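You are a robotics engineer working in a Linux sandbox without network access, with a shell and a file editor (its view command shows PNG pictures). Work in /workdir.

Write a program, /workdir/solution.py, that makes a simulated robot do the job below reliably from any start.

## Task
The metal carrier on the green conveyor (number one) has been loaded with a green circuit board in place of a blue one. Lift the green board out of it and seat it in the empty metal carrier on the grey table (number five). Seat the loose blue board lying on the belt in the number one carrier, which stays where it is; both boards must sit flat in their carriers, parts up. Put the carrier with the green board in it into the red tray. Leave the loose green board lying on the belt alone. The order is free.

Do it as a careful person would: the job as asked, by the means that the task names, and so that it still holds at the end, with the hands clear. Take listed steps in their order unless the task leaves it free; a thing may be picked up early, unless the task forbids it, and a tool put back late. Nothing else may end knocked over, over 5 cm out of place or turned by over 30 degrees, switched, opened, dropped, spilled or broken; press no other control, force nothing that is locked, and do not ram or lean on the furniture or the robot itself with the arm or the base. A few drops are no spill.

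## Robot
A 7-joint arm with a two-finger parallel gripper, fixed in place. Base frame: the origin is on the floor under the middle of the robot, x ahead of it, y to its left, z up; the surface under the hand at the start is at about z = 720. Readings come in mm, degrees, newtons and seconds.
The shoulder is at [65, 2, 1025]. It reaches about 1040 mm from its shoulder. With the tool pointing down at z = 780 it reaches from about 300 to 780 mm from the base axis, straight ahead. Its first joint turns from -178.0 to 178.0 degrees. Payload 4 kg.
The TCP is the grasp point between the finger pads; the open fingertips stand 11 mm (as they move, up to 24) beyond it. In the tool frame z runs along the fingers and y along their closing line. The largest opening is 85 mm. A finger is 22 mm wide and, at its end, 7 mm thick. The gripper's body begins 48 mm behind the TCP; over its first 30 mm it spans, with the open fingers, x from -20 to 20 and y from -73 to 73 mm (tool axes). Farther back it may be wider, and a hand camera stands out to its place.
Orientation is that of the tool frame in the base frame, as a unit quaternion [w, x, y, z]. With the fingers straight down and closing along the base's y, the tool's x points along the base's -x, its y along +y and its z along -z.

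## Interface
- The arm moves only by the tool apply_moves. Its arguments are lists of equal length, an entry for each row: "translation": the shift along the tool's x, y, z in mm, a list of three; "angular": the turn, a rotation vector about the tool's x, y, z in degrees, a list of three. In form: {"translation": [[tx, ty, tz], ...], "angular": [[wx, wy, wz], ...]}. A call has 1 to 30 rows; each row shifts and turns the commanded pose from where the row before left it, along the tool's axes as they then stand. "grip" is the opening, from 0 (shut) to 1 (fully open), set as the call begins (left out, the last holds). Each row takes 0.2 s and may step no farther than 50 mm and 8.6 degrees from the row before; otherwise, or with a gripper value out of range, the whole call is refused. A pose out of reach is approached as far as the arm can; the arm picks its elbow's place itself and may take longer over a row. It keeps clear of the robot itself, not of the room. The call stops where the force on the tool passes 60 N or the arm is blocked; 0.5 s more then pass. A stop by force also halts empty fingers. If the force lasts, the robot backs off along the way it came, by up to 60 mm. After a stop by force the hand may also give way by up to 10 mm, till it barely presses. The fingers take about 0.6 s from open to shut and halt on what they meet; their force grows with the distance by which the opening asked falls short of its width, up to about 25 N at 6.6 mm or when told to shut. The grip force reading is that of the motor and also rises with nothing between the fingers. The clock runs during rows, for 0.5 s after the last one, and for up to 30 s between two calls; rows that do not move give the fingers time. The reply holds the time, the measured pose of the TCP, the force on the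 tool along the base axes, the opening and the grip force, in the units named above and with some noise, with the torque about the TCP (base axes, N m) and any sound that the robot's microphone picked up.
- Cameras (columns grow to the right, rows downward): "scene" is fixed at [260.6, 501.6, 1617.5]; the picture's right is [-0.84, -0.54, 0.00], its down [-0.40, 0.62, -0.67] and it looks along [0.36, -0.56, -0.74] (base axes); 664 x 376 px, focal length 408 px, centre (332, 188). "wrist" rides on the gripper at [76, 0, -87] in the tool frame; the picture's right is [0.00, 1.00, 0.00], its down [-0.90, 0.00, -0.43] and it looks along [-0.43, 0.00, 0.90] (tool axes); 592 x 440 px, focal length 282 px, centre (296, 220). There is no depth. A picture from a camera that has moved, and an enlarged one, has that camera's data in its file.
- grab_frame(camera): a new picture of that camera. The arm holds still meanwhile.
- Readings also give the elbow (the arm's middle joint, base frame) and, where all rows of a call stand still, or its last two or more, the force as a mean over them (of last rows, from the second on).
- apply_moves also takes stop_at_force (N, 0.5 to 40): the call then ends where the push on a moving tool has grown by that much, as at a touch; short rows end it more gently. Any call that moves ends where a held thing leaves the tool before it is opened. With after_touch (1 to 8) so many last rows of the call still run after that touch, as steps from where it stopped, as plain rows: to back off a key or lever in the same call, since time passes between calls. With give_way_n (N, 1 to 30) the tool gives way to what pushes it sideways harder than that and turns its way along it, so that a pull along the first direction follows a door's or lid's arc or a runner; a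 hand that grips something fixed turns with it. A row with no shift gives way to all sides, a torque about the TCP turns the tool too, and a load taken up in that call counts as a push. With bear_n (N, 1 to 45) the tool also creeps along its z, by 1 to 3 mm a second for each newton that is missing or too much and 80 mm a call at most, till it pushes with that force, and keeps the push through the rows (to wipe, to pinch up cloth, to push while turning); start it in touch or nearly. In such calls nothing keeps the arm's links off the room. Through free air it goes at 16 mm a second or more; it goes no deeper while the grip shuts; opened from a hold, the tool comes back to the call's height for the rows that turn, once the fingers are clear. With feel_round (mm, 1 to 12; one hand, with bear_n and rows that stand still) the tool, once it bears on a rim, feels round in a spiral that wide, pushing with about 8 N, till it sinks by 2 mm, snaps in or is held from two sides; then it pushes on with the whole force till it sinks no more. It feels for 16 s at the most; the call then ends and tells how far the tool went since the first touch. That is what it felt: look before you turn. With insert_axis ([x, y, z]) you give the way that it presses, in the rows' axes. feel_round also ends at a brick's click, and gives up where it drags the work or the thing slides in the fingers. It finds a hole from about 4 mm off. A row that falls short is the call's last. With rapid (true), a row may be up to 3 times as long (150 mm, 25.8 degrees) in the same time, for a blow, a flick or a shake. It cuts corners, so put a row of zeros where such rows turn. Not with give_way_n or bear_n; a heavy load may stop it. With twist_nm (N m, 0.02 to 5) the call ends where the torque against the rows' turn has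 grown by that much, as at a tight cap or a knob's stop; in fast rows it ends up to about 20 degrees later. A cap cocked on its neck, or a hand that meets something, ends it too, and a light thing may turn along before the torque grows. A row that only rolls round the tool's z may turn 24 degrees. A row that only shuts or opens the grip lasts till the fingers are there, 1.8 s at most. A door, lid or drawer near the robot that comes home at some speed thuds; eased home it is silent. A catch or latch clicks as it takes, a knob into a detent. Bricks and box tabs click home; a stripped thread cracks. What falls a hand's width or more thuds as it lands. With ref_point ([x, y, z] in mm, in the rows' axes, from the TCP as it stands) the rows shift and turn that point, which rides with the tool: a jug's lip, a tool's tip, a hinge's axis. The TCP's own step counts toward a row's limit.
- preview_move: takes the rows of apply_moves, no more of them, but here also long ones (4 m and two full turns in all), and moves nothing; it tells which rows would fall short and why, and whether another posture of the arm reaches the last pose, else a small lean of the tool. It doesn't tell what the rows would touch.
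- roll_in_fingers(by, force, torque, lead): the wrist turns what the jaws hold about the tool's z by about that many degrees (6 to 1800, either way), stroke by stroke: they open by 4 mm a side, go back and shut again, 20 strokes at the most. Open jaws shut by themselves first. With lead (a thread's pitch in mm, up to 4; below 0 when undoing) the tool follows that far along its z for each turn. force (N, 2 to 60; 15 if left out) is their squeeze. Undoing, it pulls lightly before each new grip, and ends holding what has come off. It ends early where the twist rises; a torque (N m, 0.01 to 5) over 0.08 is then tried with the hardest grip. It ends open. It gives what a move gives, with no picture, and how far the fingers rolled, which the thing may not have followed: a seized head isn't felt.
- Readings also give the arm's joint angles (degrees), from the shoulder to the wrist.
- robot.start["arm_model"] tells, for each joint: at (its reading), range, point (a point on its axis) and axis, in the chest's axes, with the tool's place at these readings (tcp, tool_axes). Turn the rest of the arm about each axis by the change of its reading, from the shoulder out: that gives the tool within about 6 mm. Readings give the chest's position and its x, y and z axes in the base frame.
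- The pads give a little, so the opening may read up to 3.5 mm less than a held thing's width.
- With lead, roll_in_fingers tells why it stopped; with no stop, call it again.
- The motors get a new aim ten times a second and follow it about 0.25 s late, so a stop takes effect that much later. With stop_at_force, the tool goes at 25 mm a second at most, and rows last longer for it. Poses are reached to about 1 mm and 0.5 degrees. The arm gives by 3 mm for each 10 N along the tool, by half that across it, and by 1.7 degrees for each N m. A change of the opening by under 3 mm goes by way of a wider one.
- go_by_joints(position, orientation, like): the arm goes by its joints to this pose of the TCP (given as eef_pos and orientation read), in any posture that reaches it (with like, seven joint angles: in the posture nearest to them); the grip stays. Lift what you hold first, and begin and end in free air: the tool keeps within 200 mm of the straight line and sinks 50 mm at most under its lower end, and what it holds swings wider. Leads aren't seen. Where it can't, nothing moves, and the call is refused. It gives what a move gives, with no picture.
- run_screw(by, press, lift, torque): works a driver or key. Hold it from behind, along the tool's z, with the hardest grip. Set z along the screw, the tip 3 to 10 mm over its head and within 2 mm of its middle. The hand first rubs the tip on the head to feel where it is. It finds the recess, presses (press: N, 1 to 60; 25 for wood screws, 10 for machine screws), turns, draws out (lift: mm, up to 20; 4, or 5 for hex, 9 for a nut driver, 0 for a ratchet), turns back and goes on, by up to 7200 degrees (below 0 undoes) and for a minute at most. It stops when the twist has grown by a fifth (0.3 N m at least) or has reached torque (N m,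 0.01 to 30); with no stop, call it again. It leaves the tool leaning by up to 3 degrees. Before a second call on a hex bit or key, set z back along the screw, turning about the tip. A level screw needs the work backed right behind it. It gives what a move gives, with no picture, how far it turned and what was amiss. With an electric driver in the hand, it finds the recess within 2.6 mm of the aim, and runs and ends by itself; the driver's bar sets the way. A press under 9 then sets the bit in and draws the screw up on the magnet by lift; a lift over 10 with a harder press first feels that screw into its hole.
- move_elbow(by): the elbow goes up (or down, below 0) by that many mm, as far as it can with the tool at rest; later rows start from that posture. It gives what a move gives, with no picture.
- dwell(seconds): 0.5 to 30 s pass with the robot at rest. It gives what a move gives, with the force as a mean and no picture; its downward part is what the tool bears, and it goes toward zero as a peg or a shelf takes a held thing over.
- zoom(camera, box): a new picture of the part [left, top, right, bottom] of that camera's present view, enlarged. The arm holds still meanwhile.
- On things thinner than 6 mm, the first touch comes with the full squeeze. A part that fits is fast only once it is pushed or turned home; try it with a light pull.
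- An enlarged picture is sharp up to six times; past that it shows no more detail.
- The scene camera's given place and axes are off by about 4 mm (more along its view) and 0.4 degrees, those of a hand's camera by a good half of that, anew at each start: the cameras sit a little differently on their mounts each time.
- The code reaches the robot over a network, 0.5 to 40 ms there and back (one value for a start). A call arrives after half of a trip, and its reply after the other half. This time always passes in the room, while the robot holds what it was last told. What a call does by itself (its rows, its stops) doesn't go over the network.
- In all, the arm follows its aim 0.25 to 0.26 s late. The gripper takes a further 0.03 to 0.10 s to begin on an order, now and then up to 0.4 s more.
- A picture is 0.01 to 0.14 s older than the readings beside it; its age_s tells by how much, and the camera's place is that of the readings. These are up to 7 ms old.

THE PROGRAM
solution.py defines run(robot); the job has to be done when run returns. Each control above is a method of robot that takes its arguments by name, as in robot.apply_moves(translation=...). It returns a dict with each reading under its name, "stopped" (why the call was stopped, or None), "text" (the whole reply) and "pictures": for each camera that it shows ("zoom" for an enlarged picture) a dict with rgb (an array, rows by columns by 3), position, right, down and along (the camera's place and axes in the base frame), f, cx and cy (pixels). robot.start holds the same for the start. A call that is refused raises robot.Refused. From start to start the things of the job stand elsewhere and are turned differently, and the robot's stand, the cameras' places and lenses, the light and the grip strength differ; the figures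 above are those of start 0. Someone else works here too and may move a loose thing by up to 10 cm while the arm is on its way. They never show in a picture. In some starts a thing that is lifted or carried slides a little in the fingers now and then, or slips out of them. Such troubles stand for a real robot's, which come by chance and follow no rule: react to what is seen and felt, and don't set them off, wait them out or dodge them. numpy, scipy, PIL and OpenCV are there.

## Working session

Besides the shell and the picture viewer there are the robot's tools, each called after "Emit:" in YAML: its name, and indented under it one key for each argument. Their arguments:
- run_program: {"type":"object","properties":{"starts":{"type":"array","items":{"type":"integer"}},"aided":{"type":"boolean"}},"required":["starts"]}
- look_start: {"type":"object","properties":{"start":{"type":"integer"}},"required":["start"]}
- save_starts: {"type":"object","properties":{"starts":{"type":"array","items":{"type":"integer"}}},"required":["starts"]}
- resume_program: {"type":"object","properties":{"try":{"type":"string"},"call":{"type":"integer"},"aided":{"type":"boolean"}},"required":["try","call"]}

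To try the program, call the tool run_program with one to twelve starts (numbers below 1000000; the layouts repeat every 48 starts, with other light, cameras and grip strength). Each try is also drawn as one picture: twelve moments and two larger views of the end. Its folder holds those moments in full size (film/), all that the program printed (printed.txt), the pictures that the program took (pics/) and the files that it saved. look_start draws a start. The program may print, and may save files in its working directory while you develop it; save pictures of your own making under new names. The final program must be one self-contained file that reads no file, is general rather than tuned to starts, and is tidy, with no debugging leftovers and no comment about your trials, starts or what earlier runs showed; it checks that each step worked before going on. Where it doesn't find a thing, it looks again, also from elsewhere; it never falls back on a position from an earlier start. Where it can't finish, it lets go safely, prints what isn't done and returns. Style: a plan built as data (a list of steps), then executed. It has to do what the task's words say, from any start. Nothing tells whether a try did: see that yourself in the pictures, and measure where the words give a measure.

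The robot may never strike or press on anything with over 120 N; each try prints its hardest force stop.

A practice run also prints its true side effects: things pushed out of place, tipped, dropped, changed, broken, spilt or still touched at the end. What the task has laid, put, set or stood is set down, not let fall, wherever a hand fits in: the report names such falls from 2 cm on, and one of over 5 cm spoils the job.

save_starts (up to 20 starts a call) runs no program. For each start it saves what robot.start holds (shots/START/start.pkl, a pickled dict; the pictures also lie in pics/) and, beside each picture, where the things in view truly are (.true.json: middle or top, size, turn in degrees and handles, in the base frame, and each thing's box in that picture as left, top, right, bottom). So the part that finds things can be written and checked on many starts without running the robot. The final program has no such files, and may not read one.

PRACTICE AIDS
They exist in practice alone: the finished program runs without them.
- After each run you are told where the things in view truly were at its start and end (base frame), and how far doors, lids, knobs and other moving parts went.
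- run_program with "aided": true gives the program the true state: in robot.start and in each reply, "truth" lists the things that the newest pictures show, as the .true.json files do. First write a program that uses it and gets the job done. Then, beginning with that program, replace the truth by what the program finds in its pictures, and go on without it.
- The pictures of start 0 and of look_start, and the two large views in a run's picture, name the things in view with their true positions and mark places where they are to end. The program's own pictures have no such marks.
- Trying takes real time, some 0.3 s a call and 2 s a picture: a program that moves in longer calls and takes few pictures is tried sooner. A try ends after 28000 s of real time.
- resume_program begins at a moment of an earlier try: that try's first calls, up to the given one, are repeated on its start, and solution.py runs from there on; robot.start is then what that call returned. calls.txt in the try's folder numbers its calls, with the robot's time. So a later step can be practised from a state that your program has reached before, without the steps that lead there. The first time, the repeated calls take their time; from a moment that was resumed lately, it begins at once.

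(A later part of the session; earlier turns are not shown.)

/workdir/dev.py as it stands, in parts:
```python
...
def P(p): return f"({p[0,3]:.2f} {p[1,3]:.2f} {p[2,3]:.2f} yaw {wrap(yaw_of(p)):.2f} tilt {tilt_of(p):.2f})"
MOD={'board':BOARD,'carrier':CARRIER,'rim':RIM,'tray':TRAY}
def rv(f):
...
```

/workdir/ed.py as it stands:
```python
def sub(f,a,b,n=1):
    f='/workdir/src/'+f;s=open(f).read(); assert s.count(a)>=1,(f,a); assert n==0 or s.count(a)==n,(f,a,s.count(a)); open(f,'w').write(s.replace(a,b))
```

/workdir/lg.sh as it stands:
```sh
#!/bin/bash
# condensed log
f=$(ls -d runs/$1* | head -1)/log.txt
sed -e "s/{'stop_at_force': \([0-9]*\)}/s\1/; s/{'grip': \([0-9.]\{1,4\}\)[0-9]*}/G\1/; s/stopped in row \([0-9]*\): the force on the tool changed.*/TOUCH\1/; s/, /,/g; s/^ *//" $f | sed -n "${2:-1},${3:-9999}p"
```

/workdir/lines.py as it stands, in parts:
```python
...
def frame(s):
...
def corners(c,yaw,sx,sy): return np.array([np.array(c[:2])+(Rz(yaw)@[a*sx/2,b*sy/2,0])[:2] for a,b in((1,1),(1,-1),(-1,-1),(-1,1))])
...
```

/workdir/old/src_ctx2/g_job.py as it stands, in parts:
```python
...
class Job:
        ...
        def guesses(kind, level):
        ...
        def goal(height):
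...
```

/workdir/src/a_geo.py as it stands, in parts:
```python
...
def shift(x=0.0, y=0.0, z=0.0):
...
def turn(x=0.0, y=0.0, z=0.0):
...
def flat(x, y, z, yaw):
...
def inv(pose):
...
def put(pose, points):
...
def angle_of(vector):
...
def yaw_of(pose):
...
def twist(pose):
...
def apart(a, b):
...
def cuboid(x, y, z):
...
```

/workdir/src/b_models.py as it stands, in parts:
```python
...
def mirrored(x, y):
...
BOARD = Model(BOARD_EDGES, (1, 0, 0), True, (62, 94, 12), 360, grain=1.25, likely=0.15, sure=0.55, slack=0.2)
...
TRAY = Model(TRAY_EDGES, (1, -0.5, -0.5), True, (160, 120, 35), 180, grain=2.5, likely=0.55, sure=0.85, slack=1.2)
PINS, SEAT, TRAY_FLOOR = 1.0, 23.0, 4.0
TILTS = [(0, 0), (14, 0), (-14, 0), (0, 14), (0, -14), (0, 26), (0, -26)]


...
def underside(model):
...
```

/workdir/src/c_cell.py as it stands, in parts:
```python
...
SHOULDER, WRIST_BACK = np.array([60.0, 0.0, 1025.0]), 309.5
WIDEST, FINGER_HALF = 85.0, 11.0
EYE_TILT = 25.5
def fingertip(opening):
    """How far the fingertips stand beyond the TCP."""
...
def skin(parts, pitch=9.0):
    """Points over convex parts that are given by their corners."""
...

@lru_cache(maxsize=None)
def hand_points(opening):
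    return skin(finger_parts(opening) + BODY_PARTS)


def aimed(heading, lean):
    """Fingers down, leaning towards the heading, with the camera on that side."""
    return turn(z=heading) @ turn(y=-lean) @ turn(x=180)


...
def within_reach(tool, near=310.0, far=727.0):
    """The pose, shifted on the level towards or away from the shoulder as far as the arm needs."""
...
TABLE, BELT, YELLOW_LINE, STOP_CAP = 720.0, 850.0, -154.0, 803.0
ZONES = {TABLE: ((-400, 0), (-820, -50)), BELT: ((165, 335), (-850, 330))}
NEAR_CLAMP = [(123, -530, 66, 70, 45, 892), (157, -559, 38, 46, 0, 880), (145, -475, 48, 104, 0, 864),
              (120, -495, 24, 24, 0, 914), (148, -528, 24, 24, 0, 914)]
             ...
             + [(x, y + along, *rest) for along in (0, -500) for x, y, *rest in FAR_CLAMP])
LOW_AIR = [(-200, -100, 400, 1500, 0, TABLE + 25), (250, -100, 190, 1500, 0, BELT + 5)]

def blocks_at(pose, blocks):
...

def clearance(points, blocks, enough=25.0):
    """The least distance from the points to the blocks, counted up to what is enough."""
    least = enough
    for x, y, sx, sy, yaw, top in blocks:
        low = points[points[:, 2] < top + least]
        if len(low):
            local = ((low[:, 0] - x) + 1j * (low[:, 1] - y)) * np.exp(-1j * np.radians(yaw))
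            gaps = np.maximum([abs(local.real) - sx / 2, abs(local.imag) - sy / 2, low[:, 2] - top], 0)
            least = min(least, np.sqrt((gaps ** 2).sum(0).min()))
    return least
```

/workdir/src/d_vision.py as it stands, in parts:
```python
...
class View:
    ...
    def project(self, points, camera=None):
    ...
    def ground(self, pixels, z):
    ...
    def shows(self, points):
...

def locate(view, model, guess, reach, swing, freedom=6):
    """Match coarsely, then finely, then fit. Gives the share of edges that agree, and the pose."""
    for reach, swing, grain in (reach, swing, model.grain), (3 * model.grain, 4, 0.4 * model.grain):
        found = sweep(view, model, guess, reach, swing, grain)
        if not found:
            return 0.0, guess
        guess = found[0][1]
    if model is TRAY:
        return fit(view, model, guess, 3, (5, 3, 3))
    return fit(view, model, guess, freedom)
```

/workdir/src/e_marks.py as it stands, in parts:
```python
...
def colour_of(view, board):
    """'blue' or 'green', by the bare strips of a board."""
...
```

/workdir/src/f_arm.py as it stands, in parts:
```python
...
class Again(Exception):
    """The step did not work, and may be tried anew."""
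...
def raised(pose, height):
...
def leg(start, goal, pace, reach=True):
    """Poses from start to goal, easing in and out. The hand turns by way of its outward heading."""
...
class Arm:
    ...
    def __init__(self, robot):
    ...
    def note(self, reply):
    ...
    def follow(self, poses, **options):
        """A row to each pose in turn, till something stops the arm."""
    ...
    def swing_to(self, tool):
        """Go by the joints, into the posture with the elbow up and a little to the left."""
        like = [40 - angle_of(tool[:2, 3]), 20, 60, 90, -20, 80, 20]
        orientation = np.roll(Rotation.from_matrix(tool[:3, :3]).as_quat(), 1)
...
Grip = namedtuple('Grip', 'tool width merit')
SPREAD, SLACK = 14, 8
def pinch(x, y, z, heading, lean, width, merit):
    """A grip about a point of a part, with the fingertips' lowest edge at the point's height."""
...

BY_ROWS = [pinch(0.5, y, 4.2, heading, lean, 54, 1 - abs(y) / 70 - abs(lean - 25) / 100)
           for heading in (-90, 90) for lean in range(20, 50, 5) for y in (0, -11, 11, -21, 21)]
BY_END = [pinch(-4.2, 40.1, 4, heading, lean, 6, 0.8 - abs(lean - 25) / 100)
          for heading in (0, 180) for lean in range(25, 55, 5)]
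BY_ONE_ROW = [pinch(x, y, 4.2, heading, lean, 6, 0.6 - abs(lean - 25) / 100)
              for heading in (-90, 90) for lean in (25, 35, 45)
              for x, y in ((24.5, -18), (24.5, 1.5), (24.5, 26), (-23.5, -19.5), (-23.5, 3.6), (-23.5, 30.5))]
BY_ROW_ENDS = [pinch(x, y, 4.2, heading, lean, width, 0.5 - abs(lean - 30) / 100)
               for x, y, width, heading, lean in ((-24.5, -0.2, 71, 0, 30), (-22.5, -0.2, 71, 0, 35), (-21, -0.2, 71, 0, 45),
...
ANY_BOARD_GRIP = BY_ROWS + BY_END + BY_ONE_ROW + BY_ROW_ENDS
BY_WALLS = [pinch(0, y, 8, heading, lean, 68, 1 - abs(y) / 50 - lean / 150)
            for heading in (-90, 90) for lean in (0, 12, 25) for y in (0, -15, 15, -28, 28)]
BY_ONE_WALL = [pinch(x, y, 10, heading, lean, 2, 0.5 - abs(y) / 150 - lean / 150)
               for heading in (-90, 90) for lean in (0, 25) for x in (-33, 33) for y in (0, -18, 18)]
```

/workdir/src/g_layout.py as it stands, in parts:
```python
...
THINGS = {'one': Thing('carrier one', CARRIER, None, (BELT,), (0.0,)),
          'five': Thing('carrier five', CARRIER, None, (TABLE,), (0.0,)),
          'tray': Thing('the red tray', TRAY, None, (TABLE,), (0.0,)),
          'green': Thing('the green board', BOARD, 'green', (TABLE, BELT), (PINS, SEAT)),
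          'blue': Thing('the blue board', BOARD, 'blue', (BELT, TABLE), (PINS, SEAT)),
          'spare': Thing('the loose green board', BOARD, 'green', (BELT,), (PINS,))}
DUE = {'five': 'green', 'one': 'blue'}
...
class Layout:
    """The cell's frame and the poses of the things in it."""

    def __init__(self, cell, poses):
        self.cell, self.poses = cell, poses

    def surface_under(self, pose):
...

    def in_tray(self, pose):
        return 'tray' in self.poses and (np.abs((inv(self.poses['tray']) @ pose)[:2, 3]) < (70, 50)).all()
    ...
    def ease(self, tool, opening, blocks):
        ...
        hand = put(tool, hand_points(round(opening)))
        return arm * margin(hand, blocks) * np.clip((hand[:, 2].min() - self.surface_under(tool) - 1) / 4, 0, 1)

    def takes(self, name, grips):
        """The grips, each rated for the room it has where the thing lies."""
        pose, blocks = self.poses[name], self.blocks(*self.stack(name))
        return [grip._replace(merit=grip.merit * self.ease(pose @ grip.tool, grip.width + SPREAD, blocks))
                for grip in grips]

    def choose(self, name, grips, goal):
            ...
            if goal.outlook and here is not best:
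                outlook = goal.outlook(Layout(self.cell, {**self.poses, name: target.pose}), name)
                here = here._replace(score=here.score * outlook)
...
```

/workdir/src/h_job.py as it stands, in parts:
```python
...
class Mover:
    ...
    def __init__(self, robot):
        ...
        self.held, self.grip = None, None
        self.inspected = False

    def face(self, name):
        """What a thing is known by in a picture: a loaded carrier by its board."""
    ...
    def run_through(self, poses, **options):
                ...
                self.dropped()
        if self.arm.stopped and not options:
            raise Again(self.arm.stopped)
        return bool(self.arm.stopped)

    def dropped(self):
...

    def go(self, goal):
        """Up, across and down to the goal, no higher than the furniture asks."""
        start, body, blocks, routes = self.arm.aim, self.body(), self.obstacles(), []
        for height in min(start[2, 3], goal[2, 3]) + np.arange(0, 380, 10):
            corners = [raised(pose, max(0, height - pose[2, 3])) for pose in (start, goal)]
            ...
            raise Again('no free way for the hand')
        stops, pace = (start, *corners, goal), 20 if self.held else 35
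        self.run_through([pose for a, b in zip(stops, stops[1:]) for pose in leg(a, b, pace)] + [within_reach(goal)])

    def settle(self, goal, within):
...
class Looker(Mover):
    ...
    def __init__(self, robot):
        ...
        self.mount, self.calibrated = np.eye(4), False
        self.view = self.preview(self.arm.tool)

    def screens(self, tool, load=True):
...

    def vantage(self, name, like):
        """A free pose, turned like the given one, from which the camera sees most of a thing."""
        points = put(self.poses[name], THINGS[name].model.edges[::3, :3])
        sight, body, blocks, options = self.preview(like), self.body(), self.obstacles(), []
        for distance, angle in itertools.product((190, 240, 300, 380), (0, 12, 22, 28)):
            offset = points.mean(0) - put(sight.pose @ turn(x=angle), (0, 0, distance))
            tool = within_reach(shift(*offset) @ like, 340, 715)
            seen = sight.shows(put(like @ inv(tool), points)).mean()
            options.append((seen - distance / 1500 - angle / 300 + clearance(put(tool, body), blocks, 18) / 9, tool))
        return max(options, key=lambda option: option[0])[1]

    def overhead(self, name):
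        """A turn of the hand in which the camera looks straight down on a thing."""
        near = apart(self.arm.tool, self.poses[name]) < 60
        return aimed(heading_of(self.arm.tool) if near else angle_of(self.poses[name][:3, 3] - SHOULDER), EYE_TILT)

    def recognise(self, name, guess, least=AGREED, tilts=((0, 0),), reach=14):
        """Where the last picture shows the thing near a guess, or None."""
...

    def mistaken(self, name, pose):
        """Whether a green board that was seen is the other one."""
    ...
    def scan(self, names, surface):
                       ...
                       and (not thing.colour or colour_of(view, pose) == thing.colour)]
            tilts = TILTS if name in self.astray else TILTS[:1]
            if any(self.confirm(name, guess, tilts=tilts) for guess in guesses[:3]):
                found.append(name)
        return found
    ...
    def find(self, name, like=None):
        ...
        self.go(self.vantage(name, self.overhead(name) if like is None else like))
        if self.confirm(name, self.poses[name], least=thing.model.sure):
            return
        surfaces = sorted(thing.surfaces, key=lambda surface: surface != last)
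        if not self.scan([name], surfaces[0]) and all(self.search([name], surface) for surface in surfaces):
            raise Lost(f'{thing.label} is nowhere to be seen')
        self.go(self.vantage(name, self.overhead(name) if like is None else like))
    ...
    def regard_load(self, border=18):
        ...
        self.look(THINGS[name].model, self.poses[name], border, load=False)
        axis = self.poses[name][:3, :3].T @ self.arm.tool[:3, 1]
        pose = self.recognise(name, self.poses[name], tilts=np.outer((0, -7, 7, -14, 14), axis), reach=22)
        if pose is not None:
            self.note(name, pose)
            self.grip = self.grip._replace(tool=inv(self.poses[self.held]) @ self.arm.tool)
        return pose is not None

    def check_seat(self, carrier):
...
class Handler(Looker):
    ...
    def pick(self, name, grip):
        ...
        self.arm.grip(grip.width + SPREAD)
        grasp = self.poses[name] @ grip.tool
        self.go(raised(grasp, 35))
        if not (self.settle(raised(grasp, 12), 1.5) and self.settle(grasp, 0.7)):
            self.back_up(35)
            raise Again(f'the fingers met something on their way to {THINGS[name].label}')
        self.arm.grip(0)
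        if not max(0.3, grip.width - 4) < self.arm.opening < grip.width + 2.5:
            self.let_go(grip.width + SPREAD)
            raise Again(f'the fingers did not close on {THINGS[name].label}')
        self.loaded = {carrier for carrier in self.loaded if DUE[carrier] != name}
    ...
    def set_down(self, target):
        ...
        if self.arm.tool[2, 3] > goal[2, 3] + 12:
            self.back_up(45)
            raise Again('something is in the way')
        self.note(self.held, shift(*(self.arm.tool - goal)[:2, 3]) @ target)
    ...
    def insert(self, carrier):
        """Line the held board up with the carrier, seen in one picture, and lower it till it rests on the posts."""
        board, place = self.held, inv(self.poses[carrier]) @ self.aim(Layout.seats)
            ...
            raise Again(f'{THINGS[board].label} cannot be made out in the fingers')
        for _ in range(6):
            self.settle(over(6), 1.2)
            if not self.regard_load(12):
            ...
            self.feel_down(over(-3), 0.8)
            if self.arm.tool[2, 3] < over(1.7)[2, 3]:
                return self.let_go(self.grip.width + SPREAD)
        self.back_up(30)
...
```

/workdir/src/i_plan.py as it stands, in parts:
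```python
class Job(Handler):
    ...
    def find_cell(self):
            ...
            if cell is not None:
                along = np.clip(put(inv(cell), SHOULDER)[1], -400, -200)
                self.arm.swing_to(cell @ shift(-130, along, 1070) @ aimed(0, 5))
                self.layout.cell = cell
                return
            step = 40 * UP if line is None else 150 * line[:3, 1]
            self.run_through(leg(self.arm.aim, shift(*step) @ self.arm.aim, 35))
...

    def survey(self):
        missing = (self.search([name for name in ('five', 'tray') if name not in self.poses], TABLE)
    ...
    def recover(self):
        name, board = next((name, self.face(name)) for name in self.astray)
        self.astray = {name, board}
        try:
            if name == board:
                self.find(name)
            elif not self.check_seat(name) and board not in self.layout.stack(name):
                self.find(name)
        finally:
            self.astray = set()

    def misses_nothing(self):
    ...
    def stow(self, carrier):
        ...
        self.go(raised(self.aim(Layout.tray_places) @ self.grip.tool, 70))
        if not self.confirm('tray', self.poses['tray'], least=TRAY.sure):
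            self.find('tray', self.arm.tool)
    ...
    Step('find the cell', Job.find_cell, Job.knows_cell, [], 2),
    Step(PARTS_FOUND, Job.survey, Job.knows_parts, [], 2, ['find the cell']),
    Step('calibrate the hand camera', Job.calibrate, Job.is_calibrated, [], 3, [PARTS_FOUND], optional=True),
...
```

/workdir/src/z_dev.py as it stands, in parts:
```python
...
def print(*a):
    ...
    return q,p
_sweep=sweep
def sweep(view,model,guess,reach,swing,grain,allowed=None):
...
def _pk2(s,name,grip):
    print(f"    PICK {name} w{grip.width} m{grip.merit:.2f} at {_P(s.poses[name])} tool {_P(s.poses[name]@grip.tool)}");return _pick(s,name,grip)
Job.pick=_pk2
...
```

View /workdir/v/a.png

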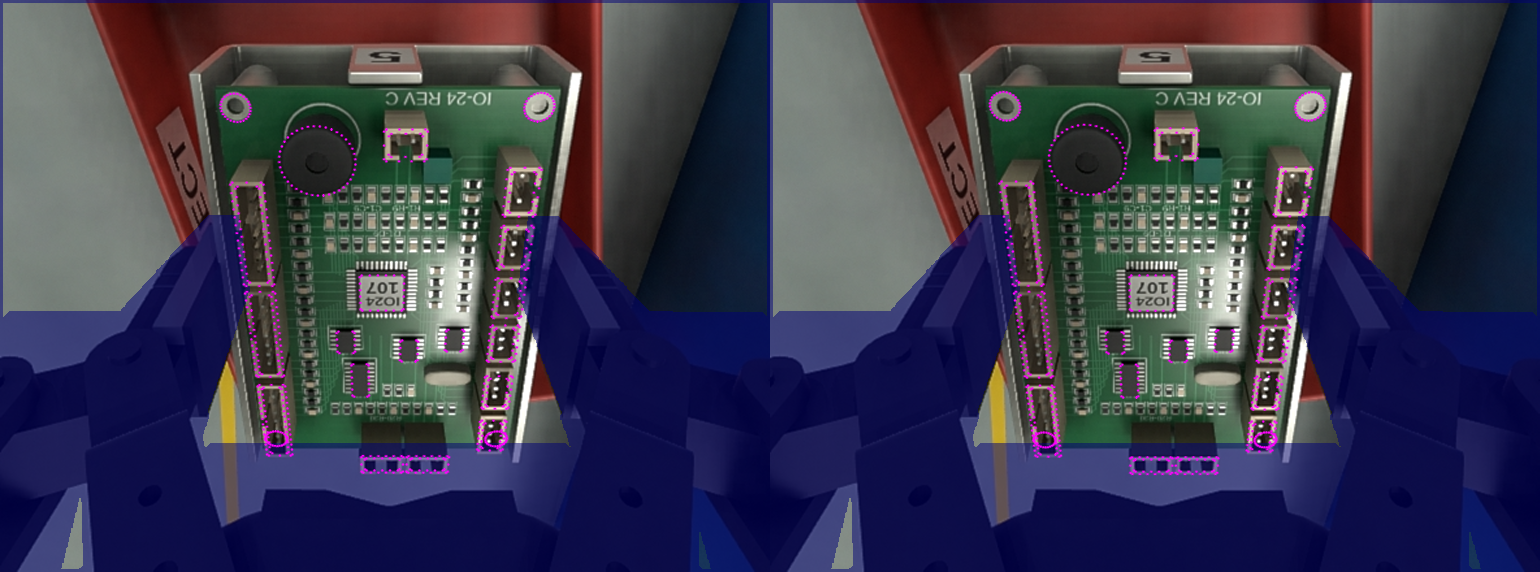

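```bash
cd /workdir; cat > jr.py <<'EOF'
import sys,glob,re,numpy as np
for d in sorted(glob.glob(f'runs/{sys.argv[1]}*/log.txt')):
    q=np.array([eval(m) for m in re.findall(r' q(\[.*?\])',open(d).read())])
    print(d.split('/')[1],' '.join(f'{a}..{b}' for a,b in zip(q.min(0),q.max(0))))
EOF
python3 jr.py 013; ./lg.sh 013_start11 | grep '^#' | head -24 | cut -c1-110
```

```text
013_start1 -5..65 13..70 -22..99 29..128 -99..-18 -12..100 -151..97
013_start10 -37..58 2..68 16..90 28..111 -63..-2 30..83 -55..88
013_start11 79..140 -83..-28 88..169 19..125 25..86 4..82 -123..74
013_start14 -33..42 10..66 32..69 28..106 -55..-14 54..94 -34..78
013_start20 -21..41 19..79 -17..73 18..127 -80..-18 -1..80 -58..139
013_start36 -25..91 3..77 -4..85 26..125 -77..1 2..92 -169..107
#1 t7 n0  [390.1,-333.7,1070.1] F[0.1,0.3,0.9] g85.3 q[91,-29,112,82,29,82,-23]  
#2 t9 n7  [362.4,-385.0,1016.6] F[-0.6,0.5,1.0] g85.3 q[87,-34,115,85,33,76,-19]  
#6 t14 n16  [518.0,-612.6,1049.6] F[-0.3,-0.5,-0.4] g85.3 q[109,-56,122,36,48,76,-5]  
#11 t32 n11  [555.6,-624.2,956.5] F[0.1,0.4,-0.7] g85.3 q[106,-70,109,29,46,73,37]  
#13 t35 n12  [588.6,-637.6,957.8] F[0.4,-0.6,0.1] g85.3 q[115,-64,128,38,52,61,-16]  
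#15 t38 n12  [582.3,-601.8,957.8] F[0.3,0.4,0.2] g85.3 q[131,-65,144,28,59,76,-60]  
#17 t39 n3 G1.0 [582.3,-601.8,957.8] F[0.3,0.3,-0.1] g85.3 q[131,-65,144,28,59,76,-60]  
#18 t42 n13  [583.6,-636.4,950.6] F[-0.5,-0.2,0.1] g85.3 q[109,-62,126,50,55,50,-16]  
#20 t44 n3 G0.8 [583.6,-636.3,950.7] F[0.2,-0.5,-0.5] g68.0 q[109,-62,126,50,55,50,-16]  
#21 t45 n5  [607.4,-660.4,935.0] F[-0.3,0.1,-0.3] g68.0 q[113,-68,126,38,55,54,-10]  
#22 t47 n8 s5 [607.5,-660.2,912.8] F[0.7,-0.8,-0.2] g68.0 q[113,-68,126,40,56,51,-12]  
#23 t48 n4 s5 [607.7,-661.0,900.6] F[0.6,0.6,0.8] g68.0 q[113,-69,126,40,56,50,-12]  
#24 t50 n3 G0.0 [607.4,-661.2,901.1] F[-0.9,-1.2,1.5] g53.7 q[113,-69,126,40,56,50,-12]  
#25 t52 n7  [607.8,-660.7,910.6] F[0.6,1.2,-1.7] g53.7 q[113,-69,126,40,56,52,-11]  
#26 t59 n30  [475.1,-327.6,951.5] F[-0.4,0.3,0.1] g53.7 q[89,-71,88,76,40,82,67]  
#27 t62 n16  [466.5,-305.2,831.1] F[0.7,-0.2,-0.3] g53.7 q[89,-81,95,84,47,74,73]  
#29 t66 n14  [534.9,-190.2,796.4] F[-0.2,-0.4,-0.5] g53.7 q[99,-81,99,94,52,59,58]  
#31 t68 n6 s5 [535.0,-190.8,777.9] F[0.8,-0.6,0.3] g53.7 q[99,-83,100,94,54,58,59]  
#33 t68 n1 s5 [533.9,-190.8,776.9] F[0.4,0.2,-1.0] g53.7 q[99,-83,100,94,54,57,59]  
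#34 t72 n16 s3 [534.7,-190.5,771.0] F[0.8,-0.7,0.4] g53.7 q[100,-83,101,94,54,57,59] TOUCH15
#35 t74 n3 G0.79 [534.7,-190.5,771.0] F[-0.6,-0.5,-0.1] g67.8 q[100,-83,101,94,54,57,59]  
#36 t76 n10  [534.3,-190.6,806.1] F[-0.1,0.3,0.1] g67.8 q[99,-80,98,94,51,60,58]  
#37 t78 n5  [522.9,-209.1,826.7] F[0.1,-0.2,0.4] g67.8 q[101,-73,99,94,53,63,54]  
#39 t80 n3 G1.0 [522.9,-209.0,826.6] F[-0.3,-0.2,0.6] g85.1 q[101,-73,99,94,53,63,54]  
```

```bash
cd /workdir; python3 - <<'EOF'
from ed import sub
# vision
sub('d_vision.py','''    """Match coarsely, then finely, then fit. Gives the share of edges that agree, and the pose."""
    for reach, swing, grain in (reach, swing, model.grain), (3 * model.grain, 4, 0.4 * model.grain):
        found = sweep(view, model, guess, reach, swing, grain)
        if not found:
            return 0.0, guess
        guess = found[0][1]
    if model is TRAY:
        return fit(view, model, guess, 3, (5, 3, 3))
    return fit(view, model, guess, freedom)
''','''    """Match finely near a guess, then fit. Gives the share of edges that agree, and the pose."""
    found = sweep(view, model, guess, reach, swing, 0.45 * model.grain)
    if not found:
        return 0.0, guess
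    return fit(view, model, found[0][1], 3, (5, 3, 3)) if model is TRAY else fit(view, model, found[0][1], 6)


def landmarks(view):
    spots, marks = cv2.SIFT_create(contrastThreshold=0.02).detectAndCompute(view.rgb[..., 0].copy(), np.uint8(view.free))
    return np.reshape([spot.pt for spot in spots], (-1, 2)), marks


def locate_by_print(view, earlier, earlier_pose):
    """Like locate, for a board at any turn and tilt, by the small parts that an earlier view showed on it."""
    (before, old), (now, new) = landmarks(earlier), landmarks(view)
    if min(len(before), len(now)) < 20:
        return 0.0, earlier_pose
    on_board = put(inv(earlier_pose), earlier.ground(before, earlier_pose[2, 3] + PRINT)) * (1, 1, 0)
    pairs = [(best.queryIdx, best.trainIdx) for best, second in cv2.BFMatcher().knnMatch(old, new, 2)
             if best.distance < 0.8 * second.distance and (np.abs(on_board[best.queryIdx, :2]) < (20, 46)).all()]
    if len(pairs) < 12:
        return 0.0, earlier_pose
    points, pixels = on_board[[a for a, _ in pairs]], now[[b for _, b in pairs]]
    agree = cv2.findHomography(points[:, :2], pixels, cv2.RANSAC, 3.0)[1].ravel() > 0
    if agree.sum() < 10:
        return 0.0, earlier_pose
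    _, turns, shifts, _ = cv2.solvePnPGeneric(points[agree], (pixels[agree] - view.centre) / view.f, np.eye(3), None,
                                              flags=cv2.SOLVEPNP_IPPE)
    poses = [view.pose @ shift(*place.ravel()) @ turn(*np.degrees(spin.ravel())) @ shift(z=-PRINT)
             for spin, place in zip(turns, shifts)]
    fits = [fit(view, BOARD, pose, 6, (2.5, 1.5, 1.0, 0.6, 0.5)) for pose in poses if pose[2, 2] > 0.3]
    return max(fits, key=lambda result: result[0], default=(0.0, earlier_pose))
''')
sub('d_vision.py',"def locate(view, model, guess, reach, swing, freedom=6):","def locate(view, model, guess, reach=14, swing=9):")
sub('b_models.py',"""PINS, SEAT, TRAY_FLOOR = 1.0, 23.0, 4.0
TILTS = [(0, 0), (14, 0), (-14, 0), (0, 14), (0, -14), (0, 26), (0, -26)]
""","""PINS, PRINT, SEAT, POCKET, TRAY_FLOOR = 1.0, 2.4, 23.0, 3.0, 4.0
""")
# cell
sub('c_cell.py','''def aimed(''','''@lru_cache(maxsize=None)
def tip_points(opening):
    ends = cuboid((-FINGER_HALF, FINGER_HALF), (opening / 2, opening / 2 + 7), fingertip(opening) - np.array([0, 12]))
    return skin([ends, ends * (1, -1, 1)], 1.2)


def aimed(''')
sub('c_cell.py','''def clearance(points, blocks, enough=25.0):
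    """The least distance from the points to the blocks, counted up to what is enough."""
    least = enough
    for x, y, sx, sy, yaw, top in blocks:
        low = points[points[:, 2] < top + least]
        if len(low):
            local = ((low[:, 0] - x) + 1j * (low[:, 1] - y)) * np.exp(-1j * np.radians(yaw))
            gaps = np.maximum([abs(local.real) - sx / 2, abs(local.imag) - sy / 2, low[:, 2] - top], 0)
            least = min(least, np.sqrt((gaps ** 2).sum(0).min()))
    return least
''','''def gaps(points, block):
    """How far the points lie outside a block, along each of its axes."""
    x, y, sx, sy, yaw, top = block
    local = ((points[:, 0] - x) + 1j * (points[:, 1] - y)) * np.exp(-1j * np.radians(yaw))
    return np.array([abs(local.real) - sx / 2, abs(local.imag) - sy / 2, points[:, 2] - top])


def clearance(points, blocks, enough):
    """The least distance from the points to the blocks, counted up to what is enough."""
    least = enough
    for block in blocks:
        low = points[points[:, 2] < block[-1] + least]
        if len(low):
            least = min(least, np.sqrt((np.maximum(gaps(low, block), 0) ** 2).sum(0).min()))
    return least


def sinking(points, blocks):
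    """How far the points have to rise to be out of the blocks."""
    outside = np.hstack([gaps(points, block) for block in blocks])
    return np.max(-outside[2, (outside[:2] < 0.7).all(0)], initial=0)
''')
sub('c_cell.py','''LOW_AIR =''','''CARRIER_PARTS = ([(x, 0, 2, 100, 0, SEAT + POCKET) for x in (-33, 33)]
                 + [(0, y, 13, 2, 0, SEAT + POCKET) for y in (-49, 49)]
                 + [(x, y, 8, 8, 0, SEAT) for x, y in mirrored(27, 42)])
LOW_AIR =''')
sub('c_cell.py',"NEAR_CLAMP = [","BANKS = {TABLE: (-330, -60), BELT: (200, 300)}\nNEAR_CLAMP = [")
# arm
sub('f_arm.py',"like = [40 - angle_of(tool[:2, 3]),","like = [35 + angle_of(tool[:2, 3]),")
sub('f_arm.py',"pinch(0.5, y, 4.2,","pinch(0.5, y, 1.5,")
sub('f_arm.py',"pinch(-4.2, 40.1, 4,","pinch(-4.2, 40.1, 3.4,")
sub('f_arm.py',"pinch(x, y, 4.2, heading, lean, 6,","pinch(x, y, 3.4, heading, lean, 6,")
sub('f_arm.py',"pinch(x, y, 4.2, heading, lean, width,","pinch(x, y, 2.0, heading, lean, width,")
sub('f_arm.py',"pinch(0, y, 8, heading","pinch(0, y, 6, heading")
sub('f_arm.py',"pinch(x, y, 10, heading","pinch(x, y, 8, heading")
# layout
sub('g_layout.py','''    def __init__(self, cell, poses):
        self.cell, self.poses = cell, poses
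''','''    def __init__(self, cell, poses, shunned=()):
        self.cell, self.poses, self.shunned = cell, poses, list(shunned)
''')
sub('g_layout.py','''"""The cell's frame and the poses of the things in it."""''','''"""The cell's frame, the poses of the things in it, and poses of the hand that have given trouble."""''')
sub('g_layout.py','''    def in_tray(''','''    def to_bank(self, pose, surface):
        """The shift across the cell that brings a pose well over a surface."""
        x = (inv(self.cell) @ pose)[0, 3]
        return shift(*(self.cell[:3, 0] * (np.clip(x, *BANKS[surface]) - x)))

    def in_tray(''')
sub('g_layout.py','''        return arm * margin(hand, blocks) * np.clip((hand[:, 2].min() - self.surface_under(tool) - 1) / 4, 0, 1)
''','''        troubles = sum(apart(tool, other) < 25 and np.linalg.norm(twist(inv(tool) @ other)) < 13
                       for other in self.shunned)
        above_floor = np.clip((hand[:, 2].min() - self.surface_under(tool)) / 2, 0, 1)
        return arm * margin(hand, blocks) * above_floor * 0.75 ** troubles
''')
sub('g_layout.py','''        """The grips, each rated for the room it has where the thing lies."""
        pose, blocks = self.poses[name], self.blocks(*self.stack(name))
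        return [grip._replace(merit=grip.merit * self.ease(pose @ grip.tool, grip.width + SPREAD, blocks))
                for grip in grips]
''','''        """The grips, each as deep as a carrier under the thing allows, and rated for its room and its bite."""
        pose, blocks, rated = self.poses[name], self.blocks(*self.stack(name)), []
        bed = [block for other in self.stack(name) if other != name and other in DUE
               for block in blocks_at(self.poses[other], CARRIER_PARTS)]
        for tool, width, merit in grips:
            tips = put(tool, np.vstack([tip_points(width + gap) for gap in (0, SPREAD / 2, SPREAD)]))
            rise = sinking(put(pose, tips), bed) if bed else 0
            bite = THINGS[name].model.size[2] - tips[:, 2].min() - rise
            tool = shift(z=rise) @ tool
            merit *= np.clip((bite - 5) / 3, 0, 1) * self.ease(pose @ tool, width + SPREAD, blocks)
            rated.append(Grip(tool, width, merit))
        return rated
''')
sub('g_layout.py',"Layout(self.cell, {**self.poses, name: target.pose})","Layout(self.cell, {**self.poses, name: target.pose}, self.shunned)")
# job
sub('h_job.py','''    def go(self, goal):
        """Up, across and down to the goal, no higher than the furniture asks."""
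        start, body, blocks, routes = self.arm.aim, self.body(), self.obstacles(), []
''','''    def corners(self, start, goal):
        """The ends, over the start and over the goal, of the lowest free way between them."""
        body, blocks, routes = self.body(), self.obstacles(), []
''')
sub('h_job.py','''        stops, pace = (start, *corners, goal), 20 if self.held else 35
        self.run_through([pose for a, b in zip(stops, stops[1:]) for pose in leg(a, b, pace)] + [within_reach(goal)])
''','''        return corners

    def go(self, goal):
        """Up, across and down to the goal. A load goes straight over the gap between belt and table."""
        stops, surface = [self.arm.aim], self.layout.surface_under(goal)
        if self.held and surface != self.layout.surface_under(self.arm.aim):
            stops += self.corners(stops[0], self.layout.to_bank(self.poses[self.held], surface) @ stops[0])
        stops += [*self.corners(stops[-1], goal), goal]
        self.run_through([pose for a, b in zip(stops, stops[1:]) for pose in leg(a, b, 35)] + [within_reach(goal)])
''')
sub('h_job.py','''        if self.arm.stopped and not options:
            raise''','''        if self.arm.stopped and not options:
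            self.layout.shunned.append(poses[-1])
            self.cramped = True
            raise''')
sub('h_job.py',"        self.inspected = False\n\n    def face","        self.cramped, self.inspected = False, False\n\n    def face")
sub('h_job.py',"        self.view = self.preview(self.arm.tool)\n","        self.view, self.portraits = self.preview(self.arm.tool), {}\n")
s=open('src/h_job.py').read()
a=s.index("    def vantage(");b=s.index("    def overhead(")
s=s[:a]+'''    def vantage(self, name, like):
        """A free pose, turned like the given one, that shows most of a thing and keeps a load low over a surface."""
        points = put(self.poses[name], THINGS[name].model.edges[::3, :3])
        sight, body, blocks, options = self.preview(like), self.body(), self.obstacles(), []
        sides = (0, -20, 20, -32, 32) if self.held else [0]
        for distance, ahead, aside in itertools.product((190, 240, 300, 380), (0, 12, 22, 28), sides):
            offset = points.mean(0) - put(sight.pose @ turn(ahead, aside), (0, 0, distance))
            tool = within_reach(shift(*offset) @ like, 340, 715)
            merit = (sight.shows(put(like @ inv(tool), points)).mean() - distance / 1500 - np.hypot(ahead, aside) / 300
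                     + clearance(put(tool, body), blocks, 18) / 9)
            if self.held:
                overhang = self.layout.to_bank(tool @ inv(self.grip.tool), self.layout.surface_under(self.poses[name]))
                merit -= apart(overhang, shift()) / 40 + tool[2, 3] / 600 + apart(tool, self.arm.tool) / 2000
            options.append((merit, tool))
        return max(options, key=lambda option: option[0])[1]

'''+s[b:]
a=s.index("    def recognise(");b=s.index("    def mistaken(")
s=s[:a]+'''    def recognise(self, name, guess, least=AGREED):
        """Where the last picture shows the thing at or near a guess, or None."""
        thing = THINGS[name]
        agreed, pose = locate(self.view, thing.model, guess)
        if agreed < least and name in self.portraits:
            agreed, pose = locate_by_print(self.view, *self.portraits[name])
        return pose if agreed >= least and (not thing.colour or colour_of(self.view, pose) == thing.colour) else None

    def confirm(self, name, guess, least=AGREED):
        """Look closely for a thing near a guess, and note its pose if it is there."""
        model = THINGS[name].model
        self.look(model, guess)
        pose = self.recognise(name, guess, least)
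        if pose is None or self.mistaken(name, pose):
            return False
        if self.layout.lies_flat(name, pose, 1.4 if self.calibrated else 9):
            place = self.view.ground(self.view.project(pose[:3, 3]), self.layout.rest_under(name, pose))
            pose = fit(self.view, model, flat(*place, yaw_of(pose)), 3, (2.4 * model.slack,))[1]
            if model is BOARD and self.view.shows(put(pose, underside(BOARD))).all():
                self.portraits[name] = self.view, pose
        self.note(name, pose)
        return True

'''+s[b:]
open('src/h_job.py','w').write(s)
sub('h_job.py','''            tilts = TILTS if name in self.astray else TILTS[:1]
            if any(self.confirm(name, guess, tilts=tilts) for guess in guesses[:3]):
''','''            if name in self.astray and apart(self.arm.tool, self.poses[name]) < 150:
                guesses[3:] = [turn_about @ self.poses[name] for turn_about in RING]
            if any(self.confirm(name, guess) for guess in guesses[:3 + len(RING)]):
''')
sub('h_job.py','''            if name in self.astray and apart(self.arm.tool, self.poses[name]) < 150:
                guesses[3:] = [turn_about @ self.poses[name] for turn_about in RING]
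            if any(self.confirm(name, guess) for guess in guesses[:3 + len(RING)]):
''','''            if any(self.confirm(name, guess) for guess in guesses[:3]):
''')
sub('h_job.py','''        if self.confirm(name, self.poses[name], least=thing.model.sure):
            return
        surfaces = sorted(thing.surfaces, key=lambda surface: surface != last)
        if not self.scan([name], surfaces[0]) and all(self.search([name], surface) for surface in surfaces):
            raise''','''        if self.confirm(name, self.poses[name], thing.model.sure):
            return
        self.go(within_reach(raised(self.arm.aim, 80), 340, 715))
        surfaces = sorted(thing.surfaces, key=lambda surface: surface != last)
        around = [shift(x, y) @ self.poses[name] for x, y in itertools.product((0, -75, 75), repeat=2)]
        if not (self.scan([name], surfaces[0]) or thing.colour and any(self.confirm(name, spot) for spot in around)
                or any(not self.search([name], surface) for surface in surfaces)):
            raise''')
sub('h_job.py','''        axis = self.poses[name][:3, :3].T @ self.arm.tool[:3, 1]
        pose = self.recognise(name, self.poses[name], tilts=np.outer((0, -7, 7, -14, 14), axis), reach=22)
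        if pose is not None:
            self.note(name, pose)
            self.grip = self.grip._replace(tool=inv(self.poses[self.held]) @ self.arm.tool)
        return pose is not None
''','''        for sag, pitch in itertools.product((0, 6), (0, -7, 7, -14, 14)):
            guess = raised(self.arm.tool @ turn(y=pitch) @ inv(self.arm.tool) @ self.poses[name], -sag)
            pose = self.recognise(name, guess)
            if pose is not None:
                self.note(name, pose)
                self.grip = self.grip._replace(tool=inv(self.poses[self.held]) @ self.arm.tool)
                return True
        return False
''')
sub('h_job.py','''        grasp = self.poses[name] @ grip.tool
        self.go(raised(grasp, 35))
        if not (self.settle(raised(grasp, 12), 1.5) and self.settle(grasp, 0.7)):
            self.back_up(35)
''','''        near, grasp = (self.poses[name] @ shift(z=height) @ grip.tool for height in (14, 0))
        self.go(raised(near, 22))
        if not (self.settle(near, 1.5) and self.settle(grasp, 0.7)):
            self.layout.shunned.append(grasp)
            self.back_up(35)
''')
sub('h_job.py','''            self.let_go(grip.width + SPREAD)
            raise Again(f'the fingers did''','''            self.layout.shunned.append(grasp)
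            self.let_go(grip.width + SPREAD)
            raise Again(f'the fingers did''')
sub('h_job.py','''            self.back_up(45)
''','''            self.layout.shunned.append(goal)
            self.back_up(45)
''')
sub('h_job.py','''        for _ in range(6):
            self.settle(over(6), 1.2)''','''        for tries_left in reversed(range(5)):
            self.settle(over(6), 1.2)''')
sub('h_job.py','''            if self.arm.tool[2, 3] < over(1.7)[2, 3]:
                return''','''            tips = put(self.grip.tool, tip_points(round(self.grip.width)))[:, 2].min()
            sunk = over(POCKET)[2, 3] - self.arm.tool[2, 3]
            if sunk > (min(tips, POCKET) / 2 if tries_left else -1):
                return''')
sub('h_job.py','''"""Line the held board up with the carrier, seen in one picture, and lower it till it rests on the posts."""''','''"""Line the held board up with the carrier, both seen in one picture, and lower it inside the rim."""''')
sub('i_plan.py',"least=TRAY.sure)","TRAY.sure)")
sub('i_plan.py','''        name, board = next((name, self.face(name)) for name in self.astray)
        self.astray = {name, board}
        try:
            if name == board:
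                self.find(name)
            elif not self.check_seat(name) and board not in self.layout.stack(name):
                self.find(name)
        finally:
            self.astray = set()
''','''        name = self.astray.pop()
        if name not in self.loaded or not self.check_seat(name) and len(self.layout.stack(name)) == 1:
            self.find(name)
''')
sub('i_plan.py','''                along = np.clip(put(inv(cell), SHOULDER)[1], -400, -200)
                self.arm.swing_to(cell @ shift(-130, along, 1070) @ aimed(0, 5))
                self.layout.cell = cell
                return
''','''                self.layout.cell, self.cramped = cell, True
                return
''')
sub('i_plan.py','''    def survey(self):''','''    def ease_arm(self):
        """Come into an easy posture, high over the table."""
        if self.arm.tool[2, 3] < 1070:
            self.arm.follow(leg(self.arm.aim, raised(self.arm.aim, 1070 - self.arm.aim[2, 3]), 20))
        along = np.clip(put(inv(self.layout.cell), SHOULDER)[1], -400, -200)
        self.arm.swing_to(self.layout.cell @ shift(-130, along, 1070) @ aimed(0, EYE_TILT if self.held else 5))
        self.run_through([])
        self.cramped = False

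    def is_at_ease(self):
        return not self.cramped

    def survey(self):''')
sub('i_plan.py',"    Step(PARTS_FOUND,","    Step('ease the arm', Job.ease_arm, Job.is_at_ease, [], 5, ['find the cell'], optional=True),\n    Step(PARTS_FOUND,")
sub('z_dev.py',"_sweep=sweep","""_lbp=locate_by_print
def locate_by_print(view,*a):
    q,p=_lbp(view,*a);print(f"    PRINT q{q:.2f} {_P(p) if q else ''}");return q,p
_sweep=sweep""")
sub('z_dev.py',"tool {_P(s.poses[name]@grip.tool)}","tips {put(grip.tool,tip_points(grip.width))[:,2].min():.1f} tool {_P(s.poses[name]@grip.tool)}")
EOF
python3 build.py; python3 t3.py 0 1 14 36 38; cat > t7.py <<'EOF'
from dev import *
v0,d0=rv('runs/013_start14/L9.pkl')
for n in 10,11,18,25:
    v,d=rv(f'runs/013_start14/L{n}.pkl');q,p=locate_by_print(v,v0,d0['res']);print(q,P(p))
    if q>.5: pose=p
# regression of locate on logged close-ups
import random
fs=glob.glob('runs/01[13]_*/L*.pkl');random.seed(0);random.shuffle(fs);bad=0;n=0;t=time.time()
for f in fs[:260]:
    v,d=rv(f)
    if d['model']=='rim' or d['q']<.55: continue
    q,p=locate(v,MOD[d['model']],d['guess']);n+=1
    if q<d['q']-.05 or apart(p,d['res'])>.6: print(f,d['model'],round(d['q'],2),round(q,2),round(apart(p,d['res']),2))
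print(n,(time.time()-t)/n)
import lines
o,a=lines.frame(14);L=Layout(flat(*o,0,a),{'green':pose,'one':flat(853,-170,850,-90),'five':flat(488,-101,720,8),'tray':flat(501,-459,720,58)})
print(L.handiness('green'))
for g in sorted(L.takes('green',ANY_BOARD_GRIP),key=lambda g:-g.merit)[:6]: print(g.width,round(g.merit,2),P(g.tool))
EOF
python3 t7.py
```

```text
0 five 0.01 -> 0.47/w2L0m0.50 d48 seat 1.00/w54L25m1.00 tray 0.59/w68L0m1.00 0,0,80 | blue 0.84 seat 0.84/w54L25m0.84 1.2s
1 five 0.92 seat 1.00/w54L25m1.00 tray 0.50/w68L12m0.92 0,-0,100 | blue 0.00 -> 0.33/w6L25m0.53 d59 t-26 seat 0.68/w54L30m0.95 5.2s
14 five 1.00 seat 1.00/w54L25m1.00 tray 0.59/w68L0m1.00 0,-0,80 | blue 0.85 seat 0.85/w54L25m0.85 0.7s
36 five 1.00 seat 1.00/w54L25m1.00 tray 0.50/w68L12m0.92 0,0,100 | blue 0.00 -> 0.25/w70L40m0.40 d16 t32 seat 0.85/w54L40m0.85 2.1s
38 five 0.01 -> 0.95/w68L0m1.00 d23 seat 1.00/w54L25m1.00 tray 0.59/w68L0m1.00 0,0,80 | blue 0.03 -> 0.37/w70L40m0.40 d10 t23 seat 0.95/w54L30m0.95 3.0s
0.7335659861564636 (836.18 -164.03 875.34 yaw -91.26 tilt 24.57)
0.7230014801025391 (836.17 -164.12 875.28 yaw -91.26 tilt 24.61)
0.0 (853.20 -169.44 873.09 yaw -89.94 tilt 0.02)
0.7411693334579468 (836.16 -164.03 875.29 yaw -91.26 tilt 24.59)
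77 0.11984527575505244
0.0
6 0.5 (-23.50 -27.81 30.16 yaw -90.00 tilt 35.00)
6 0.4 (-23.50 -32.37 28.83 yaw -90.00 tilt 45.00)
6 0.4 (-23.50 -9.27 28.83 yaw -90.00 tilt 45.00)
6 0.4 (-23.50 17.63 28.83 yaw -90.00 tilt 45.00)
6 0.29 (-23.50 -4.71 30.16 yaw -90.00 tilt 35.00)
54 0.0 (0.50 -0.29 36.83 yaw 90.00 tilt 20.00)
```

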